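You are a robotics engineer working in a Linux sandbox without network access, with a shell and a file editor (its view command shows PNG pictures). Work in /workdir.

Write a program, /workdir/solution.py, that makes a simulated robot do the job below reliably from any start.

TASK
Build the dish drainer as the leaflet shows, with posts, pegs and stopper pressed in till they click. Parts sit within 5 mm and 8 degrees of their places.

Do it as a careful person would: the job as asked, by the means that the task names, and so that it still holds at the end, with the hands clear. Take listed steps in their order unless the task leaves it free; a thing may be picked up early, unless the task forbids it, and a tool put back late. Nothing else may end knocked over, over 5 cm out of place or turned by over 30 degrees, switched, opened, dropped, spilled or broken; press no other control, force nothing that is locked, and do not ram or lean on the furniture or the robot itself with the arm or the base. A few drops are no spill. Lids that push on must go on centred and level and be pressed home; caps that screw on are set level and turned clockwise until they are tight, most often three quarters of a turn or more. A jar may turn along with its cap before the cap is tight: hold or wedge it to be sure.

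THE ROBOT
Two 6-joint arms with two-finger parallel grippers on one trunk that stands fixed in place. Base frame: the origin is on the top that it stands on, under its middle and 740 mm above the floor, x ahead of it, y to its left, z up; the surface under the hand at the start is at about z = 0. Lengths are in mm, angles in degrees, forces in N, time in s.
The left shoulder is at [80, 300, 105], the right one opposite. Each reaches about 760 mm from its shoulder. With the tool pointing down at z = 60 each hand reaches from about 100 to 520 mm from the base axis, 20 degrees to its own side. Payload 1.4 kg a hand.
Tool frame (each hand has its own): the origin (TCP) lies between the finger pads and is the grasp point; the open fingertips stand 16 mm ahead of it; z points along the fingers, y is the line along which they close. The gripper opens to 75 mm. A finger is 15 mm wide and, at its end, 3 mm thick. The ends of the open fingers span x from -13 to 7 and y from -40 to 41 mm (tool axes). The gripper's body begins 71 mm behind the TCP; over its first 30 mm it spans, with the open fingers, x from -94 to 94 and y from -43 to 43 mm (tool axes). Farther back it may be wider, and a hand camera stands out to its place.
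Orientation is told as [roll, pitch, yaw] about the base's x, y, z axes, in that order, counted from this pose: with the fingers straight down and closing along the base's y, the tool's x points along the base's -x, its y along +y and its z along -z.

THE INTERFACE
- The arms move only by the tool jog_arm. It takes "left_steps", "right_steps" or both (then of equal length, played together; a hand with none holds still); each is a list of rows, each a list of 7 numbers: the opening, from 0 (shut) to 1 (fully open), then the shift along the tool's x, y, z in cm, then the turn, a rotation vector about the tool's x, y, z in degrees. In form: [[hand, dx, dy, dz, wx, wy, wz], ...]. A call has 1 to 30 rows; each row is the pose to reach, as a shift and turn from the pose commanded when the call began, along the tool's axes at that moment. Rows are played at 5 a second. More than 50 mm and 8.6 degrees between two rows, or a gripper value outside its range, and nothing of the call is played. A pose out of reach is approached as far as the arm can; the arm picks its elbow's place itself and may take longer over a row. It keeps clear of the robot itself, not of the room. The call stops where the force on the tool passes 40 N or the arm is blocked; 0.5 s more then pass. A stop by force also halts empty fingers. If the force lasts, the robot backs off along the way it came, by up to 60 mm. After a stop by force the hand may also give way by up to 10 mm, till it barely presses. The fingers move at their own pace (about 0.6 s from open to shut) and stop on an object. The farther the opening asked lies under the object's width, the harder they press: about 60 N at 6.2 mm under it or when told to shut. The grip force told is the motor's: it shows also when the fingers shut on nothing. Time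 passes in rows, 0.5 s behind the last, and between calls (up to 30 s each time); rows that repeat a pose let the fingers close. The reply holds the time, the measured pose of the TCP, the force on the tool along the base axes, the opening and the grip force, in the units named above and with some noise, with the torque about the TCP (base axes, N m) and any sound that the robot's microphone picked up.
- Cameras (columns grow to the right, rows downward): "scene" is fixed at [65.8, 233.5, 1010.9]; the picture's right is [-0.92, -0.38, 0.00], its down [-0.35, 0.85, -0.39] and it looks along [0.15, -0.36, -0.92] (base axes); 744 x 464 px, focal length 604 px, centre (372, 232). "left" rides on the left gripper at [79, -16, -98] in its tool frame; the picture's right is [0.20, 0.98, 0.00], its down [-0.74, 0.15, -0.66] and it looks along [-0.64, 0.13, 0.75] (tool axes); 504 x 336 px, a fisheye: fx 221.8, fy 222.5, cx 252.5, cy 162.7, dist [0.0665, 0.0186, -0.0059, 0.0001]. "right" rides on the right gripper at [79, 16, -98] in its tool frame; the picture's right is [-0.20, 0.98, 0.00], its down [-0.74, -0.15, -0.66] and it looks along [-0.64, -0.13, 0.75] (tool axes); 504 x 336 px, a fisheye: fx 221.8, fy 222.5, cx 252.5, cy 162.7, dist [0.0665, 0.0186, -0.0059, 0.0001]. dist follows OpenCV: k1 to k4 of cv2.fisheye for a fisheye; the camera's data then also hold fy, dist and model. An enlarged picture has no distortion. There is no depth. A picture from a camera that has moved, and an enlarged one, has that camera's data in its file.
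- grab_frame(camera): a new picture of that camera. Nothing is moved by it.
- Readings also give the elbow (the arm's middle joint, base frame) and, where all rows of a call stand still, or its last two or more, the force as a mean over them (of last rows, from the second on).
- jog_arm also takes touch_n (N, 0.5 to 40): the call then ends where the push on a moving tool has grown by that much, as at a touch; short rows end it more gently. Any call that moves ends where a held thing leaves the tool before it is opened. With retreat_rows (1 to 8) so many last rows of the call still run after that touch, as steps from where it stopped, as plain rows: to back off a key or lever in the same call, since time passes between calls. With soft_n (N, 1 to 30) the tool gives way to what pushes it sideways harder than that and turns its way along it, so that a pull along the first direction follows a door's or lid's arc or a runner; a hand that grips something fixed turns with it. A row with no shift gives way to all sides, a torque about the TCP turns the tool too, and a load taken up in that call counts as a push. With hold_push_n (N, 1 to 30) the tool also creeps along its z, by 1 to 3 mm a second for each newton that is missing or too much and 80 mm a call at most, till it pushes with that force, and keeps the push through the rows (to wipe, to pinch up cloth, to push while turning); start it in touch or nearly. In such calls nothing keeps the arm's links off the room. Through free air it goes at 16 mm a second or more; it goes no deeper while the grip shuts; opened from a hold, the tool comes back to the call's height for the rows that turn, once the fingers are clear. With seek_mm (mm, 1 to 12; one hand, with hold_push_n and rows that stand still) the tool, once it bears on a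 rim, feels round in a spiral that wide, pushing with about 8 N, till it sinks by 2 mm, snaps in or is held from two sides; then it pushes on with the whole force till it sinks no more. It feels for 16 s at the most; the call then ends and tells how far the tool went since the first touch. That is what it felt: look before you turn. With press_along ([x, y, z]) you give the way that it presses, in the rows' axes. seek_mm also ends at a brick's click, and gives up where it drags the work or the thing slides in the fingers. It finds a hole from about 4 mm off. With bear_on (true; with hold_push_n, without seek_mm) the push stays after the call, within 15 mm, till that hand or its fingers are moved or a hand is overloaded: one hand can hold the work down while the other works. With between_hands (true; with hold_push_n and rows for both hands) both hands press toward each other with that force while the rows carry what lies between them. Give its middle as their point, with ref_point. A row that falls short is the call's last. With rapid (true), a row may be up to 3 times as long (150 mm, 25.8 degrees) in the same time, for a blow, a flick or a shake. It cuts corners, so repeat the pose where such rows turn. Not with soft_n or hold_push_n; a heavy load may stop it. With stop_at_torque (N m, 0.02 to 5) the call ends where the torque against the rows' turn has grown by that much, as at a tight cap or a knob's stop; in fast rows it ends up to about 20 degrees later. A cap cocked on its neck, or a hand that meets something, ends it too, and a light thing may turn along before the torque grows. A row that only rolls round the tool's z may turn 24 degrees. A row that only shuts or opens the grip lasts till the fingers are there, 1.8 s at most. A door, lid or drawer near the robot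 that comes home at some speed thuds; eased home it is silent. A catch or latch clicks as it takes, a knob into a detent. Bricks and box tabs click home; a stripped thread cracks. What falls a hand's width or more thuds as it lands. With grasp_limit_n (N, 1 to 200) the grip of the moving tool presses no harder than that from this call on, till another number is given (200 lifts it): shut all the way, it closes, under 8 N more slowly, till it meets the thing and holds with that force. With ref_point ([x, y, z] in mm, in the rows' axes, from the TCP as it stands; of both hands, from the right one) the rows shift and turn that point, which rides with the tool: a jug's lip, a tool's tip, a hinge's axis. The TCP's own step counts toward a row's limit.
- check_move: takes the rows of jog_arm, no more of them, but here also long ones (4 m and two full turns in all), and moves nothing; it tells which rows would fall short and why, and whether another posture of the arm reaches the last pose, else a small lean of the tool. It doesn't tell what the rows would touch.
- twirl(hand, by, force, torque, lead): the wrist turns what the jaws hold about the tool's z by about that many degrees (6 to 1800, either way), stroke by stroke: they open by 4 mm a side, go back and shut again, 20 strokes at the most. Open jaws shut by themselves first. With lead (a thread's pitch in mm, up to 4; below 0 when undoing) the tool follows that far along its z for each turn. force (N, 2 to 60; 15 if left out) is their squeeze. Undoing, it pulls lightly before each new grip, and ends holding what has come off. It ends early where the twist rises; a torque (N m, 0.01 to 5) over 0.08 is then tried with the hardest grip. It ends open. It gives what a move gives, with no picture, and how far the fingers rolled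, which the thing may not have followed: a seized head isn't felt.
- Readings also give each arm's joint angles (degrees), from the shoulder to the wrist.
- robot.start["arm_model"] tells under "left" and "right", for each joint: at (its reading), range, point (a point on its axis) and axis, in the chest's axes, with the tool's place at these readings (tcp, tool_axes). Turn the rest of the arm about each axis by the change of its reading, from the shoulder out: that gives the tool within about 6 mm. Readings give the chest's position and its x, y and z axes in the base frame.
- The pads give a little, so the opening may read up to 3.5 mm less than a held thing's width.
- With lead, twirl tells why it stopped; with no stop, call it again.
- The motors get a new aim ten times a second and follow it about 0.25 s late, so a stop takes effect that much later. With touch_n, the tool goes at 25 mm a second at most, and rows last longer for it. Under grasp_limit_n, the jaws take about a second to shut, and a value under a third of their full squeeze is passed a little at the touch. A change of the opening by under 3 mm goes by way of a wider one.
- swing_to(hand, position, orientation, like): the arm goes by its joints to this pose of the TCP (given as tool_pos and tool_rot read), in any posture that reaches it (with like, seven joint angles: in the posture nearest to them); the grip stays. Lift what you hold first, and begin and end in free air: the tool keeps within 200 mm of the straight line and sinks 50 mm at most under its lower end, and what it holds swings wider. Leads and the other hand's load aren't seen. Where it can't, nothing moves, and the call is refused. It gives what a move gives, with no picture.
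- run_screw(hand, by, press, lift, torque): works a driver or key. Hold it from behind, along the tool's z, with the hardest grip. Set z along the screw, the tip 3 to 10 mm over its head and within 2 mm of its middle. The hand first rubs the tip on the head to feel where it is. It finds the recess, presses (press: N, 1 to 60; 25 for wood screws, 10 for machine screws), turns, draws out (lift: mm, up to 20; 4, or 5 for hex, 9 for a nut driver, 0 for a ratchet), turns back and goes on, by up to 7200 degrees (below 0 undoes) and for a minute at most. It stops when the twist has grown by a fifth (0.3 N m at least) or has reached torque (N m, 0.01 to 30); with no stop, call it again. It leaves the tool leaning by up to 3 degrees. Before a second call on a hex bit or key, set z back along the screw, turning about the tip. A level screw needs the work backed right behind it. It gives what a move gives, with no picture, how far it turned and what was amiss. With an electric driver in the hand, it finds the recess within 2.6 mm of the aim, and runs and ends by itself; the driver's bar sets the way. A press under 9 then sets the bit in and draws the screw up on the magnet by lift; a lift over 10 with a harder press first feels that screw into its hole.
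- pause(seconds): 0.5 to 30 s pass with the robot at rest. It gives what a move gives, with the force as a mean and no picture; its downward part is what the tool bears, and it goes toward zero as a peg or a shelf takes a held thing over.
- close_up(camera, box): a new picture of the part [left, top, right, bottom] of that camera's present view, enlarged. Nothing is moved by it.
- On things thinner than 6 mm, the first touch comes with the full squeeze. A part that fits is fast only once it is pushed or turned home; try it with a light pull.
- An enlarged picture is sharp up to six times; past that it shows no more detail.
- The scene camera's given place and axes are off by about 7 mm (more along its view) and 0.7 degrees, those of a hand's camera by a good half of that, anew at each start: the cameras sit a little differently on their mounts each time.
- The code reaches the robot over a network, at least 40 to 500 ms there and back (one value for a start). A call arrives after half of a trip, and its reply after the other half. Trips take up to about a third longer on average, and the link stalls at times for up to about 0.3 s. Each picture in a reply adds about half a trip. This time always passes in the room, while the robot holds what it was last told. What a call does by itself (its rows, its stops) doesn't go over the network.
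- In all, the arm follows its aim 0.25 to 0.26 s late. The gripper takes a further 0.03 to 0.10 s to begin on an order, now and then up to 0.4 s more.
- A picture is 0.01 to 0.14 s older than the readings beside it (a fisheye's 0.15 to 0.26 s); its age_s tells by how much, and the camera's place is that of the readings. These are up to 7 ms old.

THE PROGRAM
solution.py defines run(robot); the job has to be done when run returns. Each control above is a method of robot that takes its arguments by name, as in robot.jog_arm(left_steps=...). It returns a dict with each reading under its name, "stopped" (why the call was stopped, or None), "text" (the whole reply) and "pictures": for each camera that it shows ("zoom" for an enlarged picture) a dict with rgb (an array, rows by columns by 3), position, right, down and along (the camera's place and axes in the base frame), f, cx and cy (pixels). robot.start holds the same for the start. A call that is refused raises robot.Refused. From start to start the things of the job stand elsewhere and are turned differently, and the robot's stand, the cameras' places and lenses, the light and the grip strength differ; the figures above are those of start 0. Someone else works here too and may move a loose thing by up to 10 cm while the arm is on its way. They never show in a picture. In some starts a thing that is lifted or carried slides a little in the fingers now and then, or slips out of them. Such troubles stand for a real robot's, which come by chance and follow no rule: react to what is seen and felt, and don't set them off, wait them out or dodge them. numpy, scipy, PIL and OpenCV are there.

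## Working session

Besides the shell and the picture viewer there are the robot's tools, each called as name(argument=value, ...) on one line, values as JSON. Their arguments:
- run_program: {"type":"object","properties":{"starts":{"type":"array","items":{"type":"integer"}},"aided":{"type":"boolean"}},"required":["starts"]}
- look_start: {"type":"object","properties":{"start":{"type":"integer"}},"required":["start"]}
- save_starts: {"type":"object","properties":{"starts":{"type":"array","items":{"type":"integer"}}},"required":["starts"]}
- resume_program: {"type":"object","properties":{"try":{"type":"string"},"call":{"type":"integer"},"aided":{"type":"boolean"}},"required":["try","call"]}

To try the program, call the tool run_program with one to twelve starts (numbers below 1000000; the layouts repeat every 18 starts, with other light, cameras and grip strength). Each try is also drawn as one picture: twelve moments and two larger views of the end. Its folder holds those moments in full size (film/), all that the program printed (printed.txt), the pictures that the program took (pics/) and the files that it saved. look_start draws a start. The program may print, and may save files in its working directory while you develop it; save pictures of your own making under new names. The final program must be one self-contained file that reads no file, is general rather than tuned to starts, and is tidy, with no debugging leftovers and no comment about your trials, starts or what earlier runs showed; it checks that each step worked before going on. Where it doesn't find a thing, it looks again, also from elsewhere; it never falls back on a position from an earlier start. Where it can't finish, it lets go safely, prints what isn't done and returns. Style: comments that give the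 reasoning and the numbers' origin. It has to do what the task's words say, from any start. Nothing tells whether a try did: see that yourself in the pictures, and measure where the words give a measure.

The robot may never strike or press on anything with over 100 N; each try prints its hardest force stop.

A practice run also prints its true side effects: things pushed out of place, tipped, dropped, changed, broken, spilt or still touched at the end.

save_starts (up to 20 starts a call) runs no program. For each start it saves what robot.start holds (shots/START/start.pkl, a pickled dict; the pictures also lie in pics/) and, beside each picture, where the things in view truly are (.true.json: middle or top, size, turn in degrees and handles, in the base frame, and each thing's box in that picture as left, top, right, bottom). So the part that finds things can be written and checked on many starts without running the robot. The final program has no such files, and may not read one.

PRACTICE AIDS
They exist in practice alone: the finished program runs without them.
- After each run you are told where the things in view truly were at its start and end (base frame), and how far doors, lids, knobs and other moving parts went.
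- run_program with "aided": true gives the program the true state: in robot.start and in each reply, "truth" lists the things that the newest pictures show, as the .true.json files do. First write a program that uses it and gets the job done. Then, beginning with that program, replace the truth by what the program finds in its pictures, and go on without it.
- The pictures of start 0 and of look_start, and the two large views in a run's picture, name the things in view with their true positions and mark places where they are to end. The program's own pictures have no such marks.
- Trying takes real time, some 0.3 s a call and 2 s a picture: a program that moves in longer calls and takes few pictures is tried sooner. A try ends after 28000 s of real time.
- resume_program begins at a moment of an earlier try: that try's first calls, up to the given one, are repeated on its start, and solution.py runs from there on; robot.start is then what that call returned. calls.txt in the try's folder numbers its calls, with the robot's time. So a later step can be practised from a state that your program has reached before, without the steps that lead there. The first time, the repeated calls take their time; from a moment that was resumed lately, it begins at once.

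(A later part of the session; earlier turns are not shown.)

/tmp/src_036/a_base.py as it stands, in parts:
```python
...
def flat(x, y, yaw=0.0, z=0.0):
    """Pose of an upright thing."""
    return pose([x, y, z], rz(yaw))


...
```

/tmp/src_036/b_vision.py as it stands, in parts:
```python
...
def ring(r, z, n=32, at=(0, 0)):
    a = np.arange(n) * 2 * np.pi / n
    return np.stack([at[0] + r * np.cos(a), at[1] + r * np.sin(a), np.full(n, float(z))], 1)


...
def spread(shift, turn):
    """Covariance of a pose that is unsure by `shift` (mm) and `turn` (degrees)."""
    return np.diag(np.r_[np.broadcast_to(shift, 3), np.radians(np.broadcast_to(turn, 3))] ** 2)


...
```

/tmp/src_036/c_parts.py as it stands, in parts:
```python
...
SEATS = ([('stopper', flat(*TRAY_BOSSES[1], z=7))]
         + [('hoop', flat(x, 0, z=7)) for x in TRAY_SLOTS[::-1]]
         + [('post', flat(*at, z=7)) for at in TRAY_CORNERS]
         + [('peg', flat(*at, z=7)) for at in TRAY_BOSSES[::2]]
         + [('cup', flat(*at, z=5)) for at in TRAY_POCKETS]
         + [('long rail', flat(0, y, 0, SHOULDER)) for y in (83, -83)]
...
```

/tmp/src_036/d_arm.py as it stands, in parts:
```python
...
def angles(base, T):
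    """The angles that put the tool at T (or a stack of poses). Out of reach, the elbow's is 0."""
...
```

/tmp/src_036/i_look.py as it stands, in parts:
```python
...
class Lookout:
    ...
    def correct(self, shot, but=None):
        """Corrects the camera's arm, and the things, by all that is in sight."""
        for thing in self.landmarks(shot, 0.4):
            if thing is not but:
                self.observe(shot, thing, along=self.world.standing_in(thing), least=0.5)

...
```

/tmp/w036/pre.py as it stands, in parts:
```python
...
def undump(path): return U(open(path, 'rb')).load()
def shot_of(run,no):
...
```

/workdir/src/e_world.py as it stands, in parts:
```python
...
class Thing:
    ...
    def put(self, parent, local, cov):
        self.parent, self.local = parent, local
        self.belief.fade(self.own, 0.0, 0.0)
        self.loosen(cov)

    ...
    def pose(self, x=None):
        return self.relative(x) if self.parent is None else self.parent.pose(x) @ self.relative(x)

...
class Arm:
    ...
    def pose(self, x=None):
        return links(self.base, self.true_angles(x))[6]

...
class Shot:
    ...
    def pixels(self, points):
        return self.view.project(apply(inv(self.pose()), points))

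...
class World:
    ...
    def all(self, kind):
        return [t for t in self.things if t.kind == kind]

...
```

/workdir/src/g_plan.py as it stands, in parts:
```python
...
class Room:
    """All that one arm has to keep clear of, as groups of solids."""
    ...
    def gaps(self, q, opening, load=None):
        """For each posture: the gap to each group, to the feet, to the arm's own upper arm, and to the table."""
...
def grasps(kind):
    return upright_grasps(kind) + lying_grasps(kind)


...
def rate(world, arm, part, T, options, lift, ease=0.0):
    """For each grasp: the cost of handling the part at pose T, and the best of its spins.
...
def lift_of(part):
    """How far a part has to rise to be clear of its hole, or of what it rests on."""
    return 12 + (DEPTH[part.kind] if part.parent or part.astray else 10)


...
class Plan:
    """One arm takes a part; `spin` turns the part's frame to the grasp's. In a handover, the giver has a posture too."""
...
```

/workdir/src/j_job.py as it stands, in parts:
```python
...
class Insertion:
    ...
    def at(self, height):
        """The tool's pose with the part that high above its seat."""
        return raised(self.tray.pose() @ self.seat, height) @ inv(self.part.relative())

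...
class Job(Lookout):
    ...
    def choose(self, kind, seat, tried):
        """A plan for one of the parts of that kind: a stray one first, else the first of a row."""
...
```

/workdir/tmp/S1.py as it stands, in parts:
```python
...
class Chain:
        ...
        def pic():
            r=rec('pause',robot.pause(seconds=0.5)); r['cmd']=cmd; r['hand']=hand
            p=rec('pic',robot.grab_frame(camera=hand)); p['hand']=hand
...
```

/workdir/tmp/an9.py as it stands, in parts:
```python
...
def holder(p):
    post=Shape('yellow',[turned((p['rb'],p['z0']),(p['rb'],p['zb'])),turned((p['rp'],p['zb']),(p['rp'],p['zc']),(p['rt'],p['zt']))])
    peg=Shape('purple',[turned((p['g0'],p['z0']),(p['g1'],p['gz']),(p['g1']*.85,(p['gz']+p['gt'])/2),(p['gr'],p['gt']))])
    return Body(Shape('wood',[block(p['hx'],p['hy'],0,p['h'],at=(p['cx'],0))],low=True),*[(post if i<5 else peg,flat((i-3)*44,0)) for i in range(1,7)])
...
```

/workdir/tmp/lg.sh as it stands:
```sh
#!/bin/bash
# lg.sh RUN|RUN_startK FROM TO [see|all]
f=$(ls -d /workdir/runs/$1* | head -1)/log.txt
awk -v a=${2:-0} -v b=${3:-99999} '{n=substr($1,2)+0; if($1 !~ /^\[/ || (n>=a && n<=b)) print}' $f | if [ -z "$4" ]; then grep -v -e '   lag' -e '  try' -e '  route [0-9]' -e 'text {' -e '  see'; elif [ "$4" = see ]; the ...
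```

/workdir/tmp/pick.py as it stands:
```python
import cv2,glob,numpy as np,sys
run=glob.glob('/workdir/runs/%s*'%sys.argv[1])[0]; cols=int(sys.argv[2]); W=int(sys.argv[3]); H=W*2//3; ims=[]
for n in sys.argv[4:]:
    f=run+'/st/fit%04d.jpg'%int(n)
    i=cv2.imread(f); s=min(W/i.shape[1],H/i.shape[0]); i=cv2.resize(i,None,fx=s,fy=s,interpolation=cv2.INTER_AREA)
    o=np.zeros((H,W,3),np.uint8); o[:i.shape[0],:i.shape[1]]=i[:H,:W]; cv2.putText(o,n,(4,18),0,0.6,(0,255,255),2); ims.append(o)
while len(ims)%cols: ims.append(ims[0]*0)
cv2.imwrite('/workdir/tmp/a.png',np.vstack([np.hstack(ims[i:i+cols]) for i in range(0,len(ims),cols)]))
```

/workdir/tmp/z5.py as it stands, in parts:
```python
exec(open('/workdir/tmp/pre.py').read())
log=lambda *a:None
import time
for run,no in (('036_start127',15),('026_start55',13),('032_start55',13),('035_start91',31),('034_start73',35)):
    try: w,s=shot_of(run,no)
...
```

```bash
cd /workdir && export OMP_NUM_THREADS=1 OPENBLAS_NUM_THREADS=1 && cat > tmp/z6.py <<'E'
import sys
exec(open(sys.argv[1]).read())
log=lambda *a:None
import time
for run,no in (('034_start73',35),('036_start127',37),('026_start55',35),('036_start127',15)):
    try: w,s=shot_of(run,max(int(f[-8:-4]) for f in glob.glob('/workdir/runs/%s/st/shot*'%run) if int(f[-8:-4])<=no))
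    except Exception as e: print(run,no,e); continue
    job=Job.__new__(Job); job.world=w; t0=time.time(); tried=[]; st=w.all('stopper')[0]
    if not st.known: st.put(None,flat(423,235.3),spread(1,.2))
    print(run,no,np.round(st.pose()[:3,3],1),np.round(w.holder.pose()[:3,3],1),np.round(w.jars)[:,:2].tolist())
    opts=grasps('stopper')
    for ease in (0,3,7):
      for arm in w.arms.values():
        c,turns=rate(w,arm,st,st.pose(),opts,lift_of(st),ease)
        for k in np.argsort(c)[:3]:
            if np.isfinite(c[k]):
                pl=Plan(c[k],st,arm,opts[k],turns[k]); room=Room(w,arm,[st],False)
                g=room.gaps(angles(arm.base,np.array([pl.at(),pl.at(pl.back)])),opts[k].opening).min(0)
                print('  ',ease,arm.name,round(c[k],1),opts[k].G[2,3],np.round(pl.at()[:3,2],2),np.round(pl.at()[:3,0],2),[(i,round(v,1)) for i,v in enumerate(g) if v<10],len(g))
E
python3 tmp/z6.py /tmp/w036/pre.py | sed 's/np.float64//g'; echo NEW; python3 tmp/z6.py tmp/pre.py | sed 's/np.float64//g'
```

```text
034_start73 35 [423.  235.3   0. ] [360.8 188.3  -0. ] [[320.0, 293.0], [488.0, 288.0], [399.0, 296.0]]
   3 left 11.6 46.0 [ 0.    0.47 -0.88] [-0.   -0.88 -0.47] [(20, (-0.2)), (27, (4.2)), (28, (9.5))] 35
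   3 left 13.7 42.0 [ 0.    0.47 -0.88] [-0.   -0.88 -0.47] [(19, (8.3)), (20, (-1.6)), (27, (4.0)), (28, (9.4))] 35
   3 left 15.5 46.0 [-0.04  0.34 -0.94] [ 0.12 -0.93 -0.34] [(26, (6.7)), (27, (-0.5)), (28, (8.4))] 35
   3 right 16.4 46.0 [ 0.38  0.66 -0.64] [-0.32 -0.56 -0.77] [(6, (9.7)), (18, (4.1)), (19, (0.1)), (20, (-1.9))] 35
   3 right 21.8 42.0 [ 0.38  0.66 -0.64] [-0.32 -0.56 -0.77] [(6, (5.7)), (18, (1.0)), (19, (-1.1)), (20, (-1.9))] 35
   7 left 11.6 46.0 [ 0.    0.47 -0.88] [-0.   -0.88 -0.47] [(20, (-0.2)), (27, (4.2)), (28, (9.5))] 35
   7 left 13.7 42.0 [ 0.    0.47 -0.88] [-0.   -0.88 -0.47] [(19, (8.3)), (20, (-1.6)), (27, (4.0)), (28, (9.4))] 35
   7 left 14.2 46.0 [ 0.    0.34 -0.94] [-0.   -0.94 -0.34] [(26, (5.8)), (27, (-3.7)), (28, (9.0))] 35
   7 right 16.4 46.0 [ 0.38  0.66 -0.64] [-0.32 -0.56 -0.77] [(6, (9.7)), (18, (4.1)), (19, (0.1)), (20, (-1.9))] 35
   7 right 21.8 42.0 [ 0.38  0.66 -0.64] [-0.32 -0.56 -0.77] [(6, (5.7)), (18, (1.0)), (19, (-1.1)), (20, (-1.9))] 35
   7 right 35.7 38.0 [ 0.47  0.61 -0.64] [-0.39 -0.51 -0.77] [(6, (1.2)), (18, (-1.6)), (19, (-4.6)), (20, (-0.2)), (27, (8.8)), (34, (9.2))] 35
036_start127 37 [423.  235.3   0. ] [360.2 188.3  -0.1] [[316.0, 297.0], [400.0, 298.0], [482.0, 298.0]]
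   0 left 12.8 46.0 [ 0.  0. -1.] [-0.5   0.87  0.  ] [(19, (2.8)), (20, (2.8)), (21, (1.5)), (28, (4.3))] 35
   3 left 9.0 46.0 [ 0.05 -0.07 -1.  ] [-0.61  0.79 -0.09] [(19, (6.7)), (20, (0.1)), (25, (7.7)), (28, (4.2))] 35
   3 left 9.6 46.0 [ 0.    0.34 -0.94] [-0.   -0.94 -0.34] [(20, (9.1)), (26, (-1.3)), (27, (8.2))] 35
   3 left 11.1 46.0 [ 0.    0.47 -0.88] [-0.   -0.88 -0.47] [(19, (9.9)), (20, (-1.1)), (26, (6.6))] 35
   7 left 9.0 46.0 [ 0.05 -0.07 -1.  ] [-0.61  0.79 -0.09] [(19, (6.7)), (20, (0.1)), (25, (7.7)), (28, (4.2))] 35
   7 left 9.6 46.0 [ 0.    0.34 -0.94] [-0.   -0.94 -0.34] [(20, (9.1)), (26, (-1.3)), (27, (8.2))] 35
   7 left 11.1 46.0 [ 0.    0.47 -0.88] [-0.   -0.88 -0.47] [(19, (9.9)), (20, (-1.1)), (26, (6.6))] 35
   7 right 17.1 46.0 [ 0.38  0.66 -0.64] [-0.32 -0.56 -0.77] [(7, (9.7)), (18, (4.2)), (19, (0.7)), (20, (-2.8))] 35
   7 right 23.2 42.0 [ 0.38  0.66 -0.64] [-0.32 -0.56 -0.77] [(7, (5.8)), (18, (1.1)), (19, (-1.2)), (20, (-2.8))] 35
   7 right 35.1 38.0 [ 0.47  0.61 -0.64] [-0.39 -0.51 -0.77] [(7, (1.3)), (18, (-1.3)), (19, (-3.9)), (20, (-1.0)), (34, (9.2))] 35
026_start55 35 [423.  235.3   0. ] [358.9 188.7   0. ] [[315.0, 298.0], [398.0, 299.0], [482.0, 299.0]]
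   0 left 12.9 46.0 [ 0.  0. -1.] [-0.5   0.87  0.  ] [(19, (3.1)), (20, (2.4)), (21, (1.5)), (28, (5.4))] 35
   3 left 9.1 46.0 [ 0.    0.34 -0.94] [-0.   -0.94 -0.34] [(20, (8.6)), (26, (-0.9)), (27, (8.7))] 35
   3 left 9.7 46.0 [ 0.05 -0.07 -1.  ] [-0.61  0.79 -0.09] [(19, (7.0)), (20, (-1.2)), (21, (9.4)), (25, (8.4)), (28, (5.3))] 35
   3 left 10.0 46.0 [ 0.37  0.29 -0.88] [-0.7  -0.54 -0.47] [(19, (8.0)), (20, (4.1)), (26, (-0.9))] 35
   7 left 9.1 46.0 [ 0.    0.34 -0.94] [-0.   -0.94 -0.34] [(20, (8.6)), (26, (-0.9)), (27, (8.7))] 35
   7 left 9.7 46.0 [ 0.05 -0.07 -1.  ] [-0.61  0.79 -0.09] [(19, (7.0)), (20, (-1.2)), (21, (9.4)), (25, (8.4)), (28, (5.3))] 35
   7 left 10.0 46.0 [ 0.37  0.29 -0.88] [-0.7  -0.54 -0.47] [(19, (8.0)), (20, (4.1)), (26, (-0.9))] 35
   7 right 18.5 46.0 [ 0.38  0.66 -0.64] [-0.32 -0.56 -0.77] [(6, (9.8)), (18, (3.9)), (19, (1.6)), (20, (-4.2))] 35
   7 right 24.6 42.0 [ 0.47  0.61 -0.64] [-0.39 -0.51 -0.77] [(6, (5.3)), (18, (1.8)), (19, (-4.5)), (20, (-0.4))] 35
   7 right 31.8 38.0 [ 0.47  0.61 -0.64] [-0.39 -0.51 -0.77] [(6, (1.3)), (18, (-0.9)), (19, (-3.5)), (20, (-2.4)), (34, (9.2))] 35
036_start127 15 [423.3 235.5   0. ] [360.6 188.5   0. ] [[487.0, 293.0], [316.0, 290.0], [400.0, 290.0]]
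   3 left 14.4 46.0 [-0.06  0.47 -0.88] [ 0.11 -0.88 -0.47] [(19, (8.0)), (20, (1.7)), (27, (0.8)), (28, (9.7))] 35
   3 left 17.8 42.0 [-0.06  0.47 -0.88] [ 0.11 -0.88 -0.47] [(19, (5.8)), (20, (-0.5)), (27, (0.6)), (28, (9.6))] 35
   3 left 22.7 46.0 [ 0.33  0.58 -0.74] [-0.37 -0.64 -0.67] [(19, (3.7)), (20, (-2.4)), (27, (0.5))] 35
   7 left 14.4 46.0 [-0.06  0.47 -0.88] [ 0.11 -0.88 -0.47] [(19, (8.0)), (20, (1.7)), (27, (0.8)), (28, (9.7))] 35
   7 left 17.7 46.0 [ 0.06 -0.06 -1.  ] [-0.7   0.7  -0.09] [(19, (8.3)), (20, (-5.8)), (26, (5.7)), (27, (7.9)), (28, (6.0))] 35
   7 left 17.8 42.0 [-0.06  0.47 -0.88] [ 0.11 -0.88 -0.47] [(19, (5.8)), (20, (-0.5)), (27, (0.6)), (28, (9.6))] 35
   7 right 18.8 46.0 [ 0.38  0.66 -0.64] [-0.32 -0.56 -0.77] [(7, (9.7)), (18, (4.2)), (19, (0.6)), (20, (-2.8)), (27, (4.7))] 35
   7 right 24.9 42.0 [ 0.38  0.66 -0.64] [-0.32 -0.56 -0.77] [(7, (5.7)), (18, (1.1)), (19, (-1.3)), (20, (-2.8)), (27, (4.7))] 35
   7 right 39.9 38.0 [ 0.47  0.61 -0.64] [-0.39 -0.51 -0.77] [(7, (1.3)), (18, (-1.4)), (19, (-4.0)), (20, (-0.9)), (27, (2.2)), (34, (9.2))] 35
NEW
034_start73 35 [423.  235.3   0. ] [360.8 188.3  -0. ] [[320.0, 293.0], [488.0, 288.0], [399.0, 296.0]]
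   3 left 11.6 46.0 [ 0.    0.47 -0.88] [-0.   -0.88 -0.47] [(20, (-0.2)), (27, (4.2)), (29, (9.5))] 36
   3 left 13.7 42.0 [ 0.    0.47 -0.88] [-0.   -0.88 -0.47] [(19, (8.3)), (20, (-1.6)), (27, (4.0)), (29, (9.4))] 36
   3 left 15.5 46.0 [-0.04  0.34 -0.94] [ 0.12 -0.93 -0.34] [(26, (6.7)), (27, (-0.5)), (29, (8.4))] 36
   3 right 16.4 46.0 [ 0.38  0.66 -0.64] [-0.32 -0.56 -0.77] [(6, (9.7)), (18, (4.1)), (19, (0.1)), (20, (-1.9))] 36
   3 right 21.8 42.0 [ 0.38  0.66 -0.64] [-0.32 -0.56 -0.77] [(6, (5.7)), (18, (1.0)), (19, (-1.1)), (20, (-1.9))] 36
   7 left 11.6 46.0 [ 0.    0.47 -0.88] [-0.   -0.88 -0.47] [(20, (-0.2)), (27, (4.2)), (29, (9.5))] 36
   7 left 13.7 42.0 [ 0.    0.47 -0.88] [-0.   -0.88 -0.47] [(19, (8.3)), (20, (-1.6)), (27, (4.0)), (29, (9.4))] 36
   7 left 14.2 46.0 [ 0.    0.34 -0.94] [-0.   -0.94 -0.34] [(26, (5.8)), (27, (-3.7)), (29, (9.0))] 36
   7 right 16.4 46.0 [ 0.38  0.66 -0.64] [-0.32 -0.56 -0.77] [(6, (9.7)), (18, (4.1)), (19, (0.1)), (20, (-1.9))] 36
   7 right 21.8 42.0 [ 0.38  0.66 -0.64] [-0.32 -0.56 -0.77] [(6, (5.7)), (18, (1.0)), (19, (-1.1)), (20, (-1.9))] 36
   7 right 35.7 38.0 [ 0.47  0.61 -0.64] [-0.39 -0.51 -0.77] [(6, (1.2)), (18, (-1.6)), (19, (-4.6)), (20, (-0.2)), (27, (8.8)), (35, (9.2))] 36
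036_start127 37 [423.  235.3   0. ] [360.2 188.3  -0.1] [[316.0, 297.0], [400.0, 298.0], [482.0, 298.0]]
   0 left 16.8 46.0 [ 0.  0. -1.] [-0.5   0.87  0.  ] [(19, (2.8)), (20, (2.8)), (21, (1.5)), (29, (4.3))] 36
   3 left 9.6 46.0 [ 0.    0.34 -0.94] [-0.   -0.94 -0.34] [(20, (9.1)), (26, (-1.3)), (27, (8.2))] 36
   3 left 11.1 46.0 [ 0.    0.47 -0.88] [-0.   -0.88 -0.47] [(19, (9.9)), (20, (-1.1)), (26, (6.6))] 36
   3 left 12.0 42.0 [ 0.    0.34 -0.94] [-0.   -0.94 -0.34] [(20, (7.6)), (26, (-2.5)), (27, (6.7))] 36
   7 left 9.6 46.0 [ 0.    0.34 -0.94] [-0.   -0.94 -0.34] [(20, (9.1)), (26, (-1.3)), (27, (8.2))] 36
   7 left 11.1 46.0 [ 0.    0.47 -0.88] [-0.   -0.88 -0.47] [(19, (9.9)), (20, (-1.1)), (26, (6.6))] 36
   7 left 12.0 42.0 [ 0.    0.34 -0.94] [-0.   -0.94 -0.34] [(20, (7.6)), (26, (-2.5)), (27, (6.7))] 36
   7 right 17.1 46.0 [ 0.38  0.66 -0.64] [-0.32 -0.56 -0.77] [(7, (9.7)), (18, (4.2)), (19, (0.7)), (20, (-2.8))] 36
   7 right 23.2 42.0 [ 0.38  0.66 -0.64] [-0.32 -0.56 -0.77] [(7, (5.8)), (18, (1.1)), (19, (-1.2)), (20, (-2.8))] 36
   7 right 35.1 38.0 [ 0.47  0.61 -0.64] [-0.39 -0.51 -0.77] [(7, (1.3)), (18, (-1.3)), (19, (-3.9)), (20, (-1.0)), (35, (9.2))] 36
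026_start55 35 [423.  235.3   0. ] [358.9 188.7   0. ] [[315.0, 298.0], [398.0, 299.0], [482.0, 299.0]]
   0 left 16.9 46.0 [ 0.  0. -1.] [-0.5   0.87  0.  ] [(19, (3.1)), (20, (2.4)), (21, (1.5)), (29, (5.4))] 36
   3 left 9.1 46.0 [ 0.    0.34 -0.94] [-0.   -0.94 -0.34] [(20, (8.6)), (26, (-0.9)), (27, (8.7))] 36
   3 left 10.0 46.0 [ 0.37  0.29 -0.88] [-0.7  -0.54 -0.47] [(19, (8.0)), (20, (4.1)), (26, (-0.9))] 36
   3 left 11.5 42.0 [ 0.    0.34 -0.94] [-0.   -0.94 -0.34] [(20, (7.1)), (26, (-2.2)), (27, (7.2))] 36
   7 left 9.1 46.0 [ 0.    0.34 -0.94] [-0.   -0.94 -0.34] [(20, (8.6)), (26, (-0.9)), (27, (8.7))] 36
   7 left 10.0 46.0 [ 0.37  0.29 -0.88] [-0.7  -0.54 -0.47] [(19, (8.0)), (20, (4.1)), (26, (-0.9))] 36
   7 left 11.5 42.0 [ 0.    0.34 -0.94] [-0.   -0.94 -0.34] [(20, (7.1)), (26, (-2.2)), (27, (7.2))] 36
   7 right 18.5 46.0 [ 0.38  0.66 -0.64] [-0.32 -0.56 -0.77] [(6, (9.8)), (18, (3.9)), (19, (1.6)), (20, (-4.2))] 36
   7 right 24.6 42.0 [ 0.47  0.61 -0.64] [-0.39 -0.51 -0.77] [(6, (5.3)), (18, (1.8)), (19, (-4.5)), (20, (-0.4))] 36
   7 right 31.8 38.0 [ 0.47  0.61 -0.64] [-0.39 -0.51 -0.77] [(6, (1.3)), (18, (-0.9)), (19, (-3.5)), (20, (-2.4)), (35, (9.2))] 36
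036_start127 15 [423.3 235.5   0. ] [360.6 188.5   0. ] [[487.0, 293.0], [316.0, 290.0], [400.0, 290.0]]
   3 left 14.4 46.0 [-0.06  0.47 -0.88] [ 0.11 -0.88 -0.47] [(19, (8.0)), (20, (1.7)), (27, (0.8)), (29, (9.7))] 36
   3 left 17.8 42.0 [-0.06  0.47 -0.88] [ 0.11 -0.88 -0.47] [(19, (5.8)), (20, (-0.5)), (27, (0.6)), (29, (9.6))] 36
   3 left 22.7 46.0 [ 0.33  0.58 -0.74] [-0.37 -0.64 -0.67] [(19, (3.7)), (20, (-2.4)), (27, (0.5))] 36
   7 left 14.4 46.0 [-0.06  0.47 -0.88] [ 0.11 -0.88 -0.47] [(19, (8.0)), (20, (1.7)), (27, (0.8)), (29, (9.7))] 36
   7 left 17.8 42.0 [-0.06  0.47 -0.88] [ 0.11 -0.88 -0.47] [(19, (5.8)), (20, (-0.5)), (27, (0.6)), (29, (9.6))] 36
   7 left 21.7 46.0 [ 0.06 -0.06 -1.  ] [-0.7   0.7  -0.09] [(19, (8.3)), (20, (-5.8)), (26, (5.7)), (27, (7.9)), (29, (6.0))] 36
   7 right 18.8 46.0 [ 0.38  0.66 -0.64] [-0.32 -0.56 -0.77] [(7, (9.7)), (18, (4.2)), (19, (0.6)), (20, (-2.8)), (27, (4.7))] 36
   7 right 24.9 42.0 [ 0.38  0.66 -0.64] [-0.32 -0.56 -0.77] [(7, (5.7)), (18, (1.1)), (19, (-1.3)), (20, (-2.8)), (27, (4.7))] 36
   7 right 39.9 38.0 [ 0.47  0.61 -0.64] [-0.39 -0.51 -0.77] [(7, (1.3)), (18, (-1.4)), (19, (-4.0)), (20, (-0.9)), (27, (2.2)), (35, (9.2))] 36
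```

```bash
cd /workdir && export OMP_NUM_THREADS=1 OPENBLAS_NUM_THREADS=1 && cat > tmp/z7.py <<'E'
import sys
exec(open(sys.argv[1]).read())
log=lambda *a:None
for run,no in (('036_start136',395),('034_start82',395),('034_start64',447)):
    f=max(f for f in glob.glob('/workdir/runs/%s/st/job*'%run) if int(f[-8:-4])<=no)
    job=undump(f); w=job.world
    pl=job.choose('short rail',SEATS[18][1],[]); room=Room(w,pl.arm,[pl.part],False)
    g=room.gaps(angles(pl.arm.base,np.array([pl.at(),pl.at(pl.back)])),pl.grasp.opening).min(0)
    print(f[-8:],np.round(w.jars)[:,:2].tolist(),pl.arm.name,round(pl.cost,1),np.round(pl.at()[:3,3]),np.round(pl.at()[:3,2],2),[(i,round(v,1)) for i,v in enumerate(g) if v<14],len(g))
E
python3 tmp/z7.py /tmp/w036/pre.py | sed 's/np.float64//g'; echo NEW; python3 tmp/z7.py tmp/pre.py | sed 's/np.float64//g'; ls runs/036_start136/st | grep fit | tail -12 | tr '\n' ' '; python3 tmp/pick.py 036_start136 2 800 398 400 2>&1 | tail -1
```

```text
0395.pkl [[499.0, 340.0], [414.0, 339.0], [335.0, 342.0]] left 4.3 [295. 280.  19.] [ 0.7   0.03 -0.71] [(34, (2.4))] 35
0395.pkl [[328.0, 342.0], [500.0, 340.0], [415.0, 340.0]] left 4.7 [296. 280.  19.] [ 0.7   0.03 -0.71] [(25, (7.4)), (34, (2.1))] 35
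0447.pkl [[327.0, 340.0], [497.0, 338.0], [408.0, 337.0]] left 4.4 [295. 278.  19.] [ 0.7   0.03 -0.71] [(25, (8.6)), (34, (2.6))] 35
NEW
fit0392.jpg fit0395.jpg fit0396.jpg fit0399.jpg fit0404.jpg fit0406.jpg fit0408.jpg fit0410.jpg fit0412.jpg fit0414.jpg fit0417.jpg fit0421.jpg AttributeError: 'NoneType' object has no attribute 'shape'Traceback (most recent call last):
  File "/workdir/tmp/z7.py", line 7, in <module>
    pl=job.choose('short rail',SEATS[18][1],[]); room=Room(w,pl.arm,[pl.part],False)
  File "<string>", line 2693, in choose
sol.DeadEnd: no way to take the short rail
```

```bash
cd /workdir && ls runs/036_start136/st | grep fit | head -14 | tr '\n' ' '; python3 tmp/pick.py 036_start136 3 640 399 $(ls runs/036_start136/st | grep fit | head -8 | sed 's/fit0*//; s/.jpg//' | tr '\n' ' ')
```

```text
fit0008.jpg fit0010.jpg fit0012.jpg fit0013.jpg fit0016.jpg fit0021.jpg fit0023.jpg fit0029.jpg fit0032.jpg fit0037.jpg fit0039.jpg fit0041.jpg fit0047.jpg fit0048.jpg 
```

View /workdir/tmp/a.png

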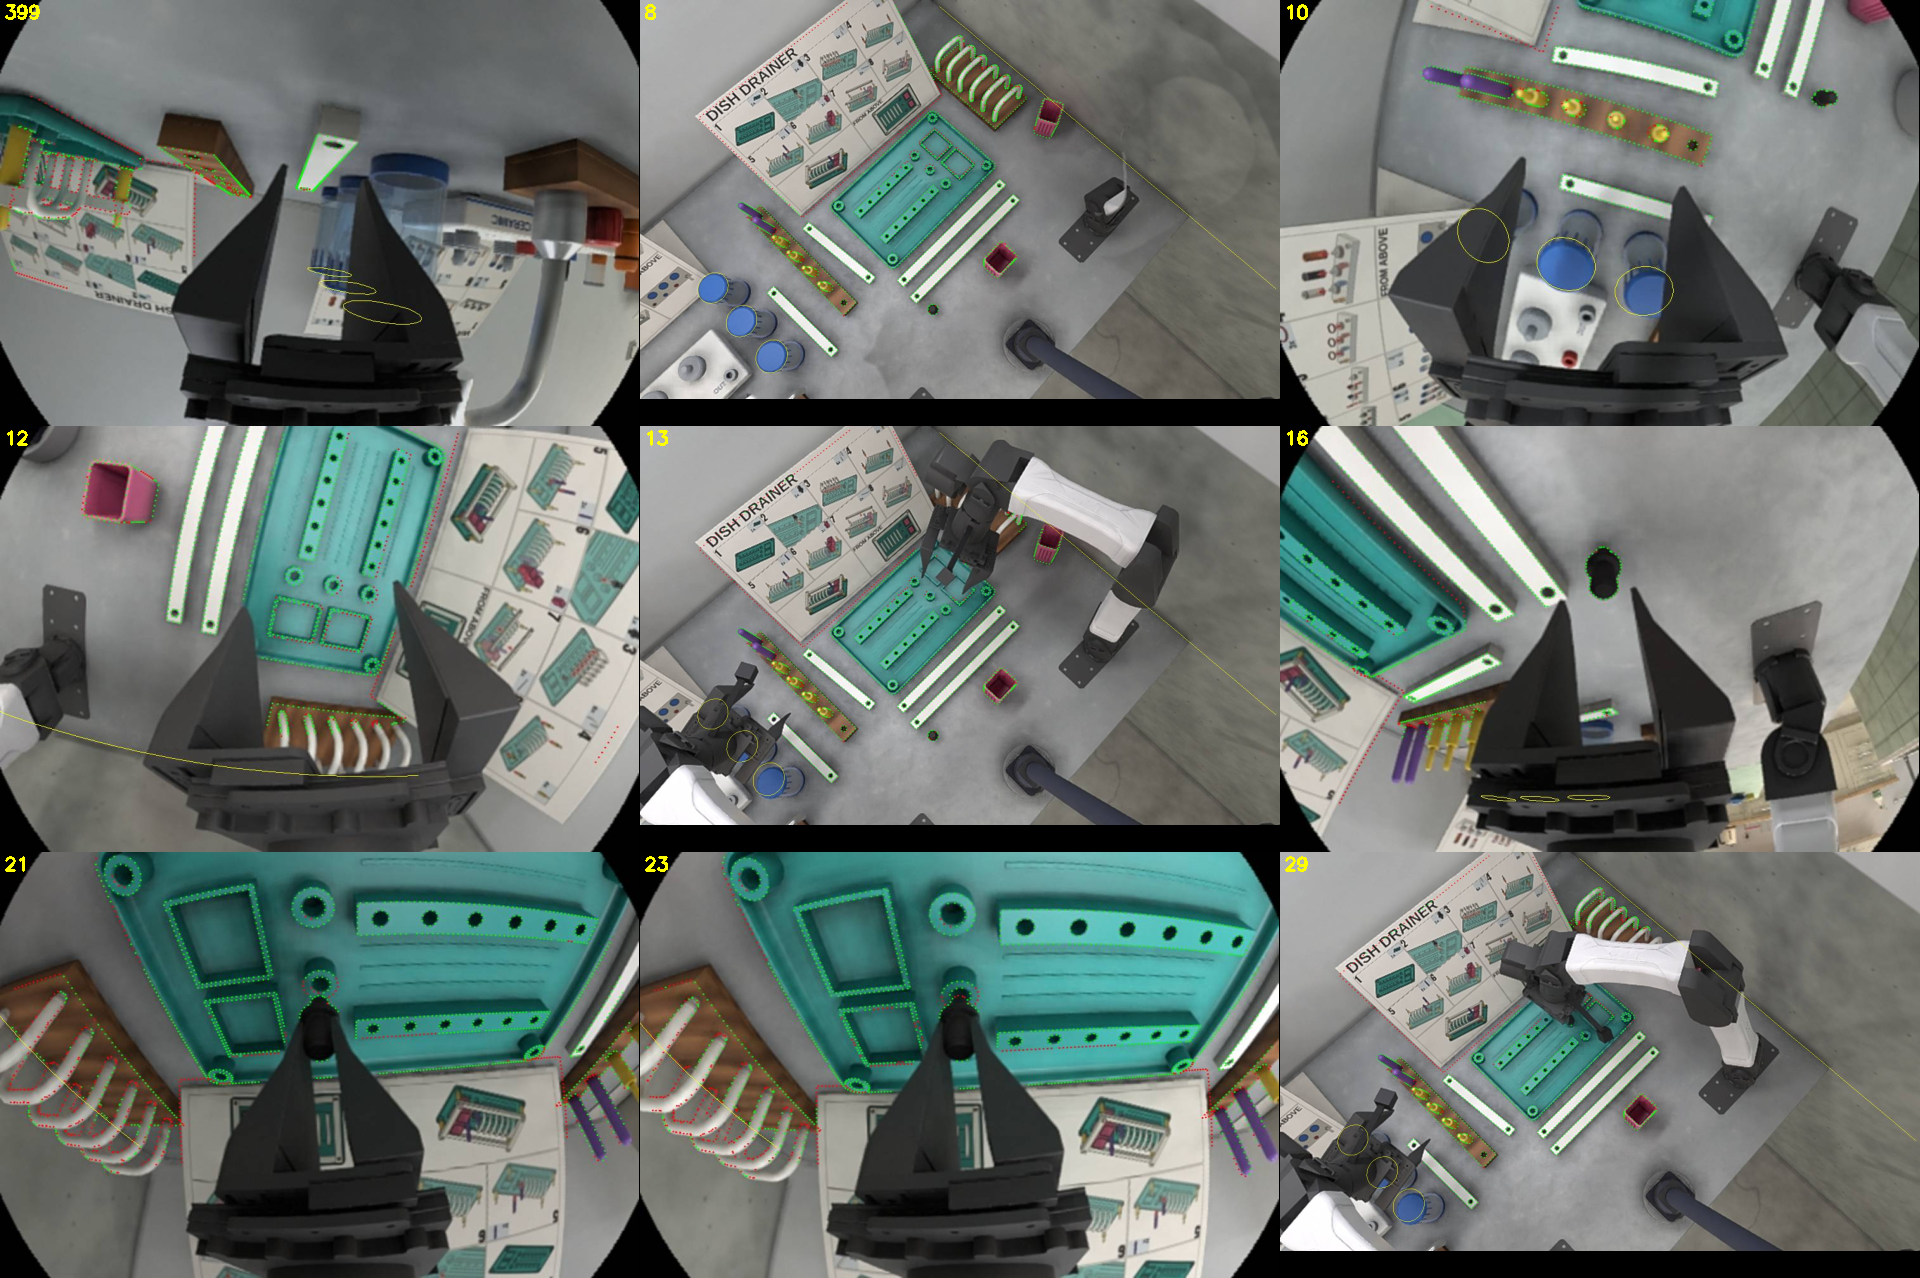

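```bash
cd /workdir && export OMP_NUM_THREADS=1 OPENBLAS_NUM_THREADS=1 && tmp/lg.sh 036_start136 396 405 all | grep -v see; tmp/lg.sh 034_start82 396 405 all | grep -v see;  tmp/lg.sh 034_start64 448 457 all | grep -v see; ls runs/036_start136/pics | tail -14 | tr '\n' ' '; cat > tmp/z8.py <<'E'
exec(open('/workdir/tmp/pre.py').read())
ims=[]
for run,nos in (('036_start136',(399,404)),('034_start82',(399,404)),('034_start64',(451,456))):
    have=sorted(int(f[-8:-4]) for f in glob.glob('/workdir/runs/%s/st/shot*'%run))
    for no in nos:
        no=min(n for n in have if n>=no); w,s=shot_of(run,no); im=cv2.resize(s.pic['rgb'][...,::-1],(756,504),interpolation=cv2.INTER_CUBIC); cv2.putText(im,'%s %d'%(run,no),(4,18),0,0.6,(0,255,255),2); ims.append(im)
cv2.imwrite('/workdir/tmp/a.png',np.vstack([np.hstack(ims[i:i+2]) for i in range(0,6,2)]))
E
python3 tmp/z8.py
```

```text
[396 1116] PLAN short rail left 4.3 [-64.64   0.    18.56] [ 0.71  0.   -0.71] [359.46 282.44   0.21] [0. 0. 1.] 18 
[397 1118]  near 1.5 15.4
[397 1119]   route 3 0 15.4 [40.   15.38] [266.19  40.36] 266 False
[398 1124]    lag [ 0.65  0.03 -0.15  0.33  0.23  0.49] [1. 1. 1. 1. 1. 1.] band [0.03 0.1  0.09 0.42 0.44 0.49] bias [ 0.06  0.21 -0.38  0.28  0.6   0.29] [ 1.1 -2.1  1.5]
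[399 1126]  pre [ 1.41  1.17  0.65 -0.64  0.41 -0.41]
[400 1129]    lag [ 0.42 -0.2   0.18 -0.17  0.35  0.2 ] [ 1.  1.  1. -1.  1.  1.] band [0.14 0.1  0.06 0.49 0.49 0.59] bias [ 0.26  0.22 -0.43  0.4   0.68  0.46] [-0.7 -0.7  1.4]
[400 1129]  at [-0.18  0.61  0.05  0.12 -0.17 -0.08] [-0.7 -0.7  1.4]
[401 1130]  shut 16.8 [-0.02  0.32 -0.08 -0.08 -0.18  0.1 ] [ 0.4 -1.8  0.2]
[402 1132]  put cost [0.74]
[402 1132]  near 2.0 16.2
[402 1132]   route 3 0 13.3 [13.25 16.17] [ 39.63 124.52] 129 True
[403 1137]    lag [-0.18  0.17 -0.06 -0.23 -0.68 -0.18] [-1.  1. -1.  1. -1. -1.] band [0.23 0.06 0.1  0.52 0.56 0.63] bias [ 0.41  0.15 -0.37  0.34  0.8   0.53] [-1.   2.8 -2. ]
[404 1140]  tips [[-2.7, 0.7, 27.0], [-2.7, 2.2, 30.2]] 1.44
[396 1408] PLAN short rail left 4.7 [-64.64   0.    18.56] [ 0.71  0.   -0.71] [360.61 282.4   -0.04] [0. 0. 1.] 10 
[397 1409]  near 2.0 13.7
[397 1410]   route 3 0 13.7 [40.   13.72] [266.53  40.11] 267 False
[398 1414]    lag [ 0.32 -1.05 -0.13  1.29  0.72  0.45] [1. 1. 1. 1. 1. 1.] band [0.03 0.27 0.21 0.39 0.42 0.49] bias [-0.01  0.15 -0.12 -0.03  0.   -0.01] [ 0.  -1.1  1.7]
[399 1417]  pre [ 0.75 -1.08 -2.78  0.24  0.35  0.18]
[400 1420]    lag [-0.17 -0.78  0.32  0.58  0.07 -0.21] [ 1.  1.  1. -1.  1.  1.] band [0.09 0.15 0.19 0.51 0.53 0.58] bias [ 0.1  -0.05 -0.17  0.17  0.2   0.15] [-1.1 -1.   2.6]
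[400 1420]  at [ 2.01 -0.52 -1.53  0.17  0.08 -0.08] [-1.1 -1.   2.6]
[401 1421]  shut 16.8 [ 2.13 -0.64 -1.81  0.11  0.17  0.06] [ 0.  -1.1  3.1]
[402 1423]  put cost [0.72]
[402 1423]  near 2.1 16.1
[402 1423]   route 2 0.1 9.1 [ 9.09 16.13] [ 42.59 124.78] 125 True
[403 1430]    lag [-0.09 -0.15  0.64 -0.4   0.1  -0.04] [-1.  1. -1.  1. -1. -1.] band [0.06 0.04 0.25 0.39 0.55 0.54] bias [ 0.04 -0.25 -0.06  0.37  0.23  0.08] [-1.1  1.9 -1.2]
[404 1437]  tips [[-0.1, 2.9, 31.7], [-0.1, 2.1, 32.9]] 1.58
[448 1588] PLAN short rail left 4.4 [-64.64   0.    18.56] [ 0.71  0.   -0.71] [358.98 280.81   0.15] [0.01 0.   1.  ] 12 
[449 1589]  near 1.7 14.3
[449 1590]   route 3 0 14.3 [40.   14.27] [266.52  40.42] 267 False
[450 1593]    lag [ 0.02  0.32 -0.13 -0.13 -0.1  -0.15] [1. 1. 1. 1. 1. 1.] band [0.07 0.17 0.13 0.54 0.4  0.54] bias [ 0.05 -0.11  0.18 -0.26  0.09  0.04] [ 2.1 -1.1  1.4]
[451 1595]  pre [-0.12  0.26  1.23 -0.41  0.18 -0.48]
[452 1597]    lag [-0.13 -0.12 -0.09  0.07  0.07  0.12] [ 1.  1.  1. -1.  1.  1.] band [0.07 0.23 0.11 0.52 0.38 0.51] bias [ 0.06 -0.    0.13 -0.3   0.06 -0.01] [-0.7 -1.4  2.2]
[452 1597]  at [-0.97 -0.88 -0.41  0.21 -0.16  0.21] [-0.7 -1.4  2.2]
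[453 1598]  shut 17.1 [-0.73 -0.2  -0.68  0.1  -0.16 -0.01] [-2.3  1.2  2.1]
[454 1600]  put cost [0.72]
[454 1600]  near 2.0 16.2
[454 1600]   route 3 0 11.0 [10.96 16.17] [ 41.23 123.46] 128 True
[455 1605]    lag [ 0.05  0.2  -0.45  0.43 -0.29 -0.16] [-1.  1. -1.  1. -1. -1.] band [0.04 0.21 0.09 0.5  0.39 0.53] bias [ 0.01 -0.04  0.1  -0.28  0.08  0.03] [-2.1  2.7 -2. ]
[456 1607]   WIDER short rail 0.59 69
[456 1607]  tips [[-4.3, -0.8, 27.3], [-4.3, 1.7, 32.0]] 3.28
449_left.json 449_left.png 451_left.json 451_left.png 453_left.json 453_left.png 454_scene.json 454_scene.png 455_zoom.json 455_zoom.png 458_left.json 458_left.png 462_right.json 462_right.png 
```

View /workdir/tmp/a.png

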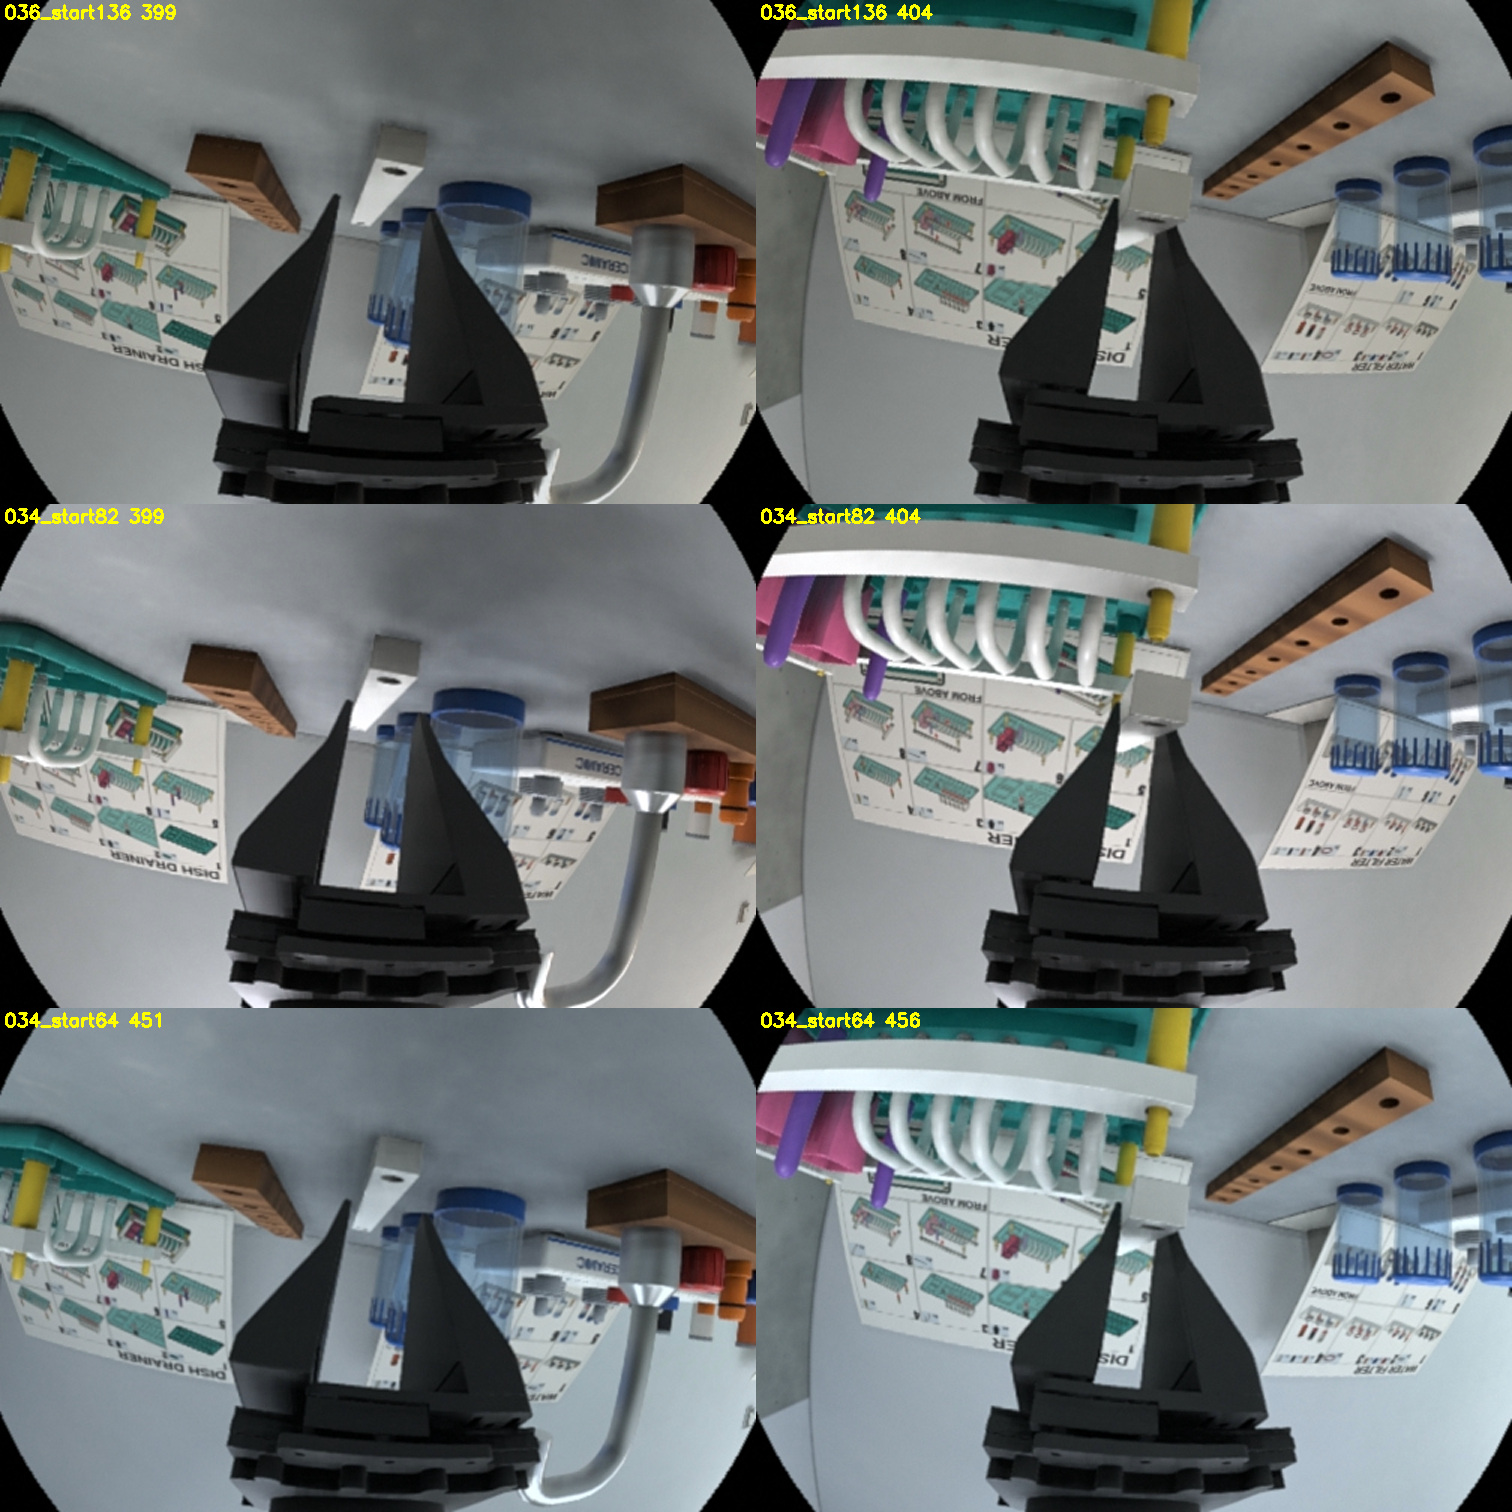

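```bash
cd /workdir && export OMP_NUM_THREADS=1 OPENBLAS_NUM_THREADS=1 && cat > tmp/z9.py <<'E'
exec(open('/workdir/tmp/pre.py').read())
log=lambda *a:None
def tap(x,y): return [(x,y+42,21),(x,y+42,100),(x,y+34,118),(x,y+18,126),(x,y+3,120),(x,y-3,100)]
ims=[]
import os
for run,no in (('036_start136',399),('034_start82',399),('036_start127',58),('036_start127',428),('036_start127',437),('036_start127',434)):
    w,s=shot_of(run,no); job=Job.__new__(Job); job.world=w; job.correct(s)
    im=cv2.resize(s.pic['rgb'][...,::-1],(756,504),interpolation=cv2.INTER_CUBIC)
    f,e,_=np.min(w.jars,0); P=np.array(tap(f-83,e),float)
    uv=(s.pixels(P)+.5)*1.5-.5
    cv2.polylines(im,[uv.astype(np.int32)],False,(0,255,0),1)
    for p in uv: cv2.circle(im,tuple(p.astype(int)),3,(0,0,255),-1)
    for x,y,_ in w.jars:
        for z in (0,105): cv2.polylines(im,[((s.pixels(ring(31,z,at=(x,y)))+.5)*1.5).astype(np.int32)],True,(0,255,255),1)
    cv2.putText(im,'%s %d %d %d'%(run,no,f,e),(4,18),0,0.6,(0,255,255),2); ims.append(im)
cv2.imwrite('/workdir/tmp/a.png',np.vstack([np.hstack(ims[i:i+2]) for i in range(0,6,2)]))
E
python3 tmp/z9.py
```

```text
(no output)
```

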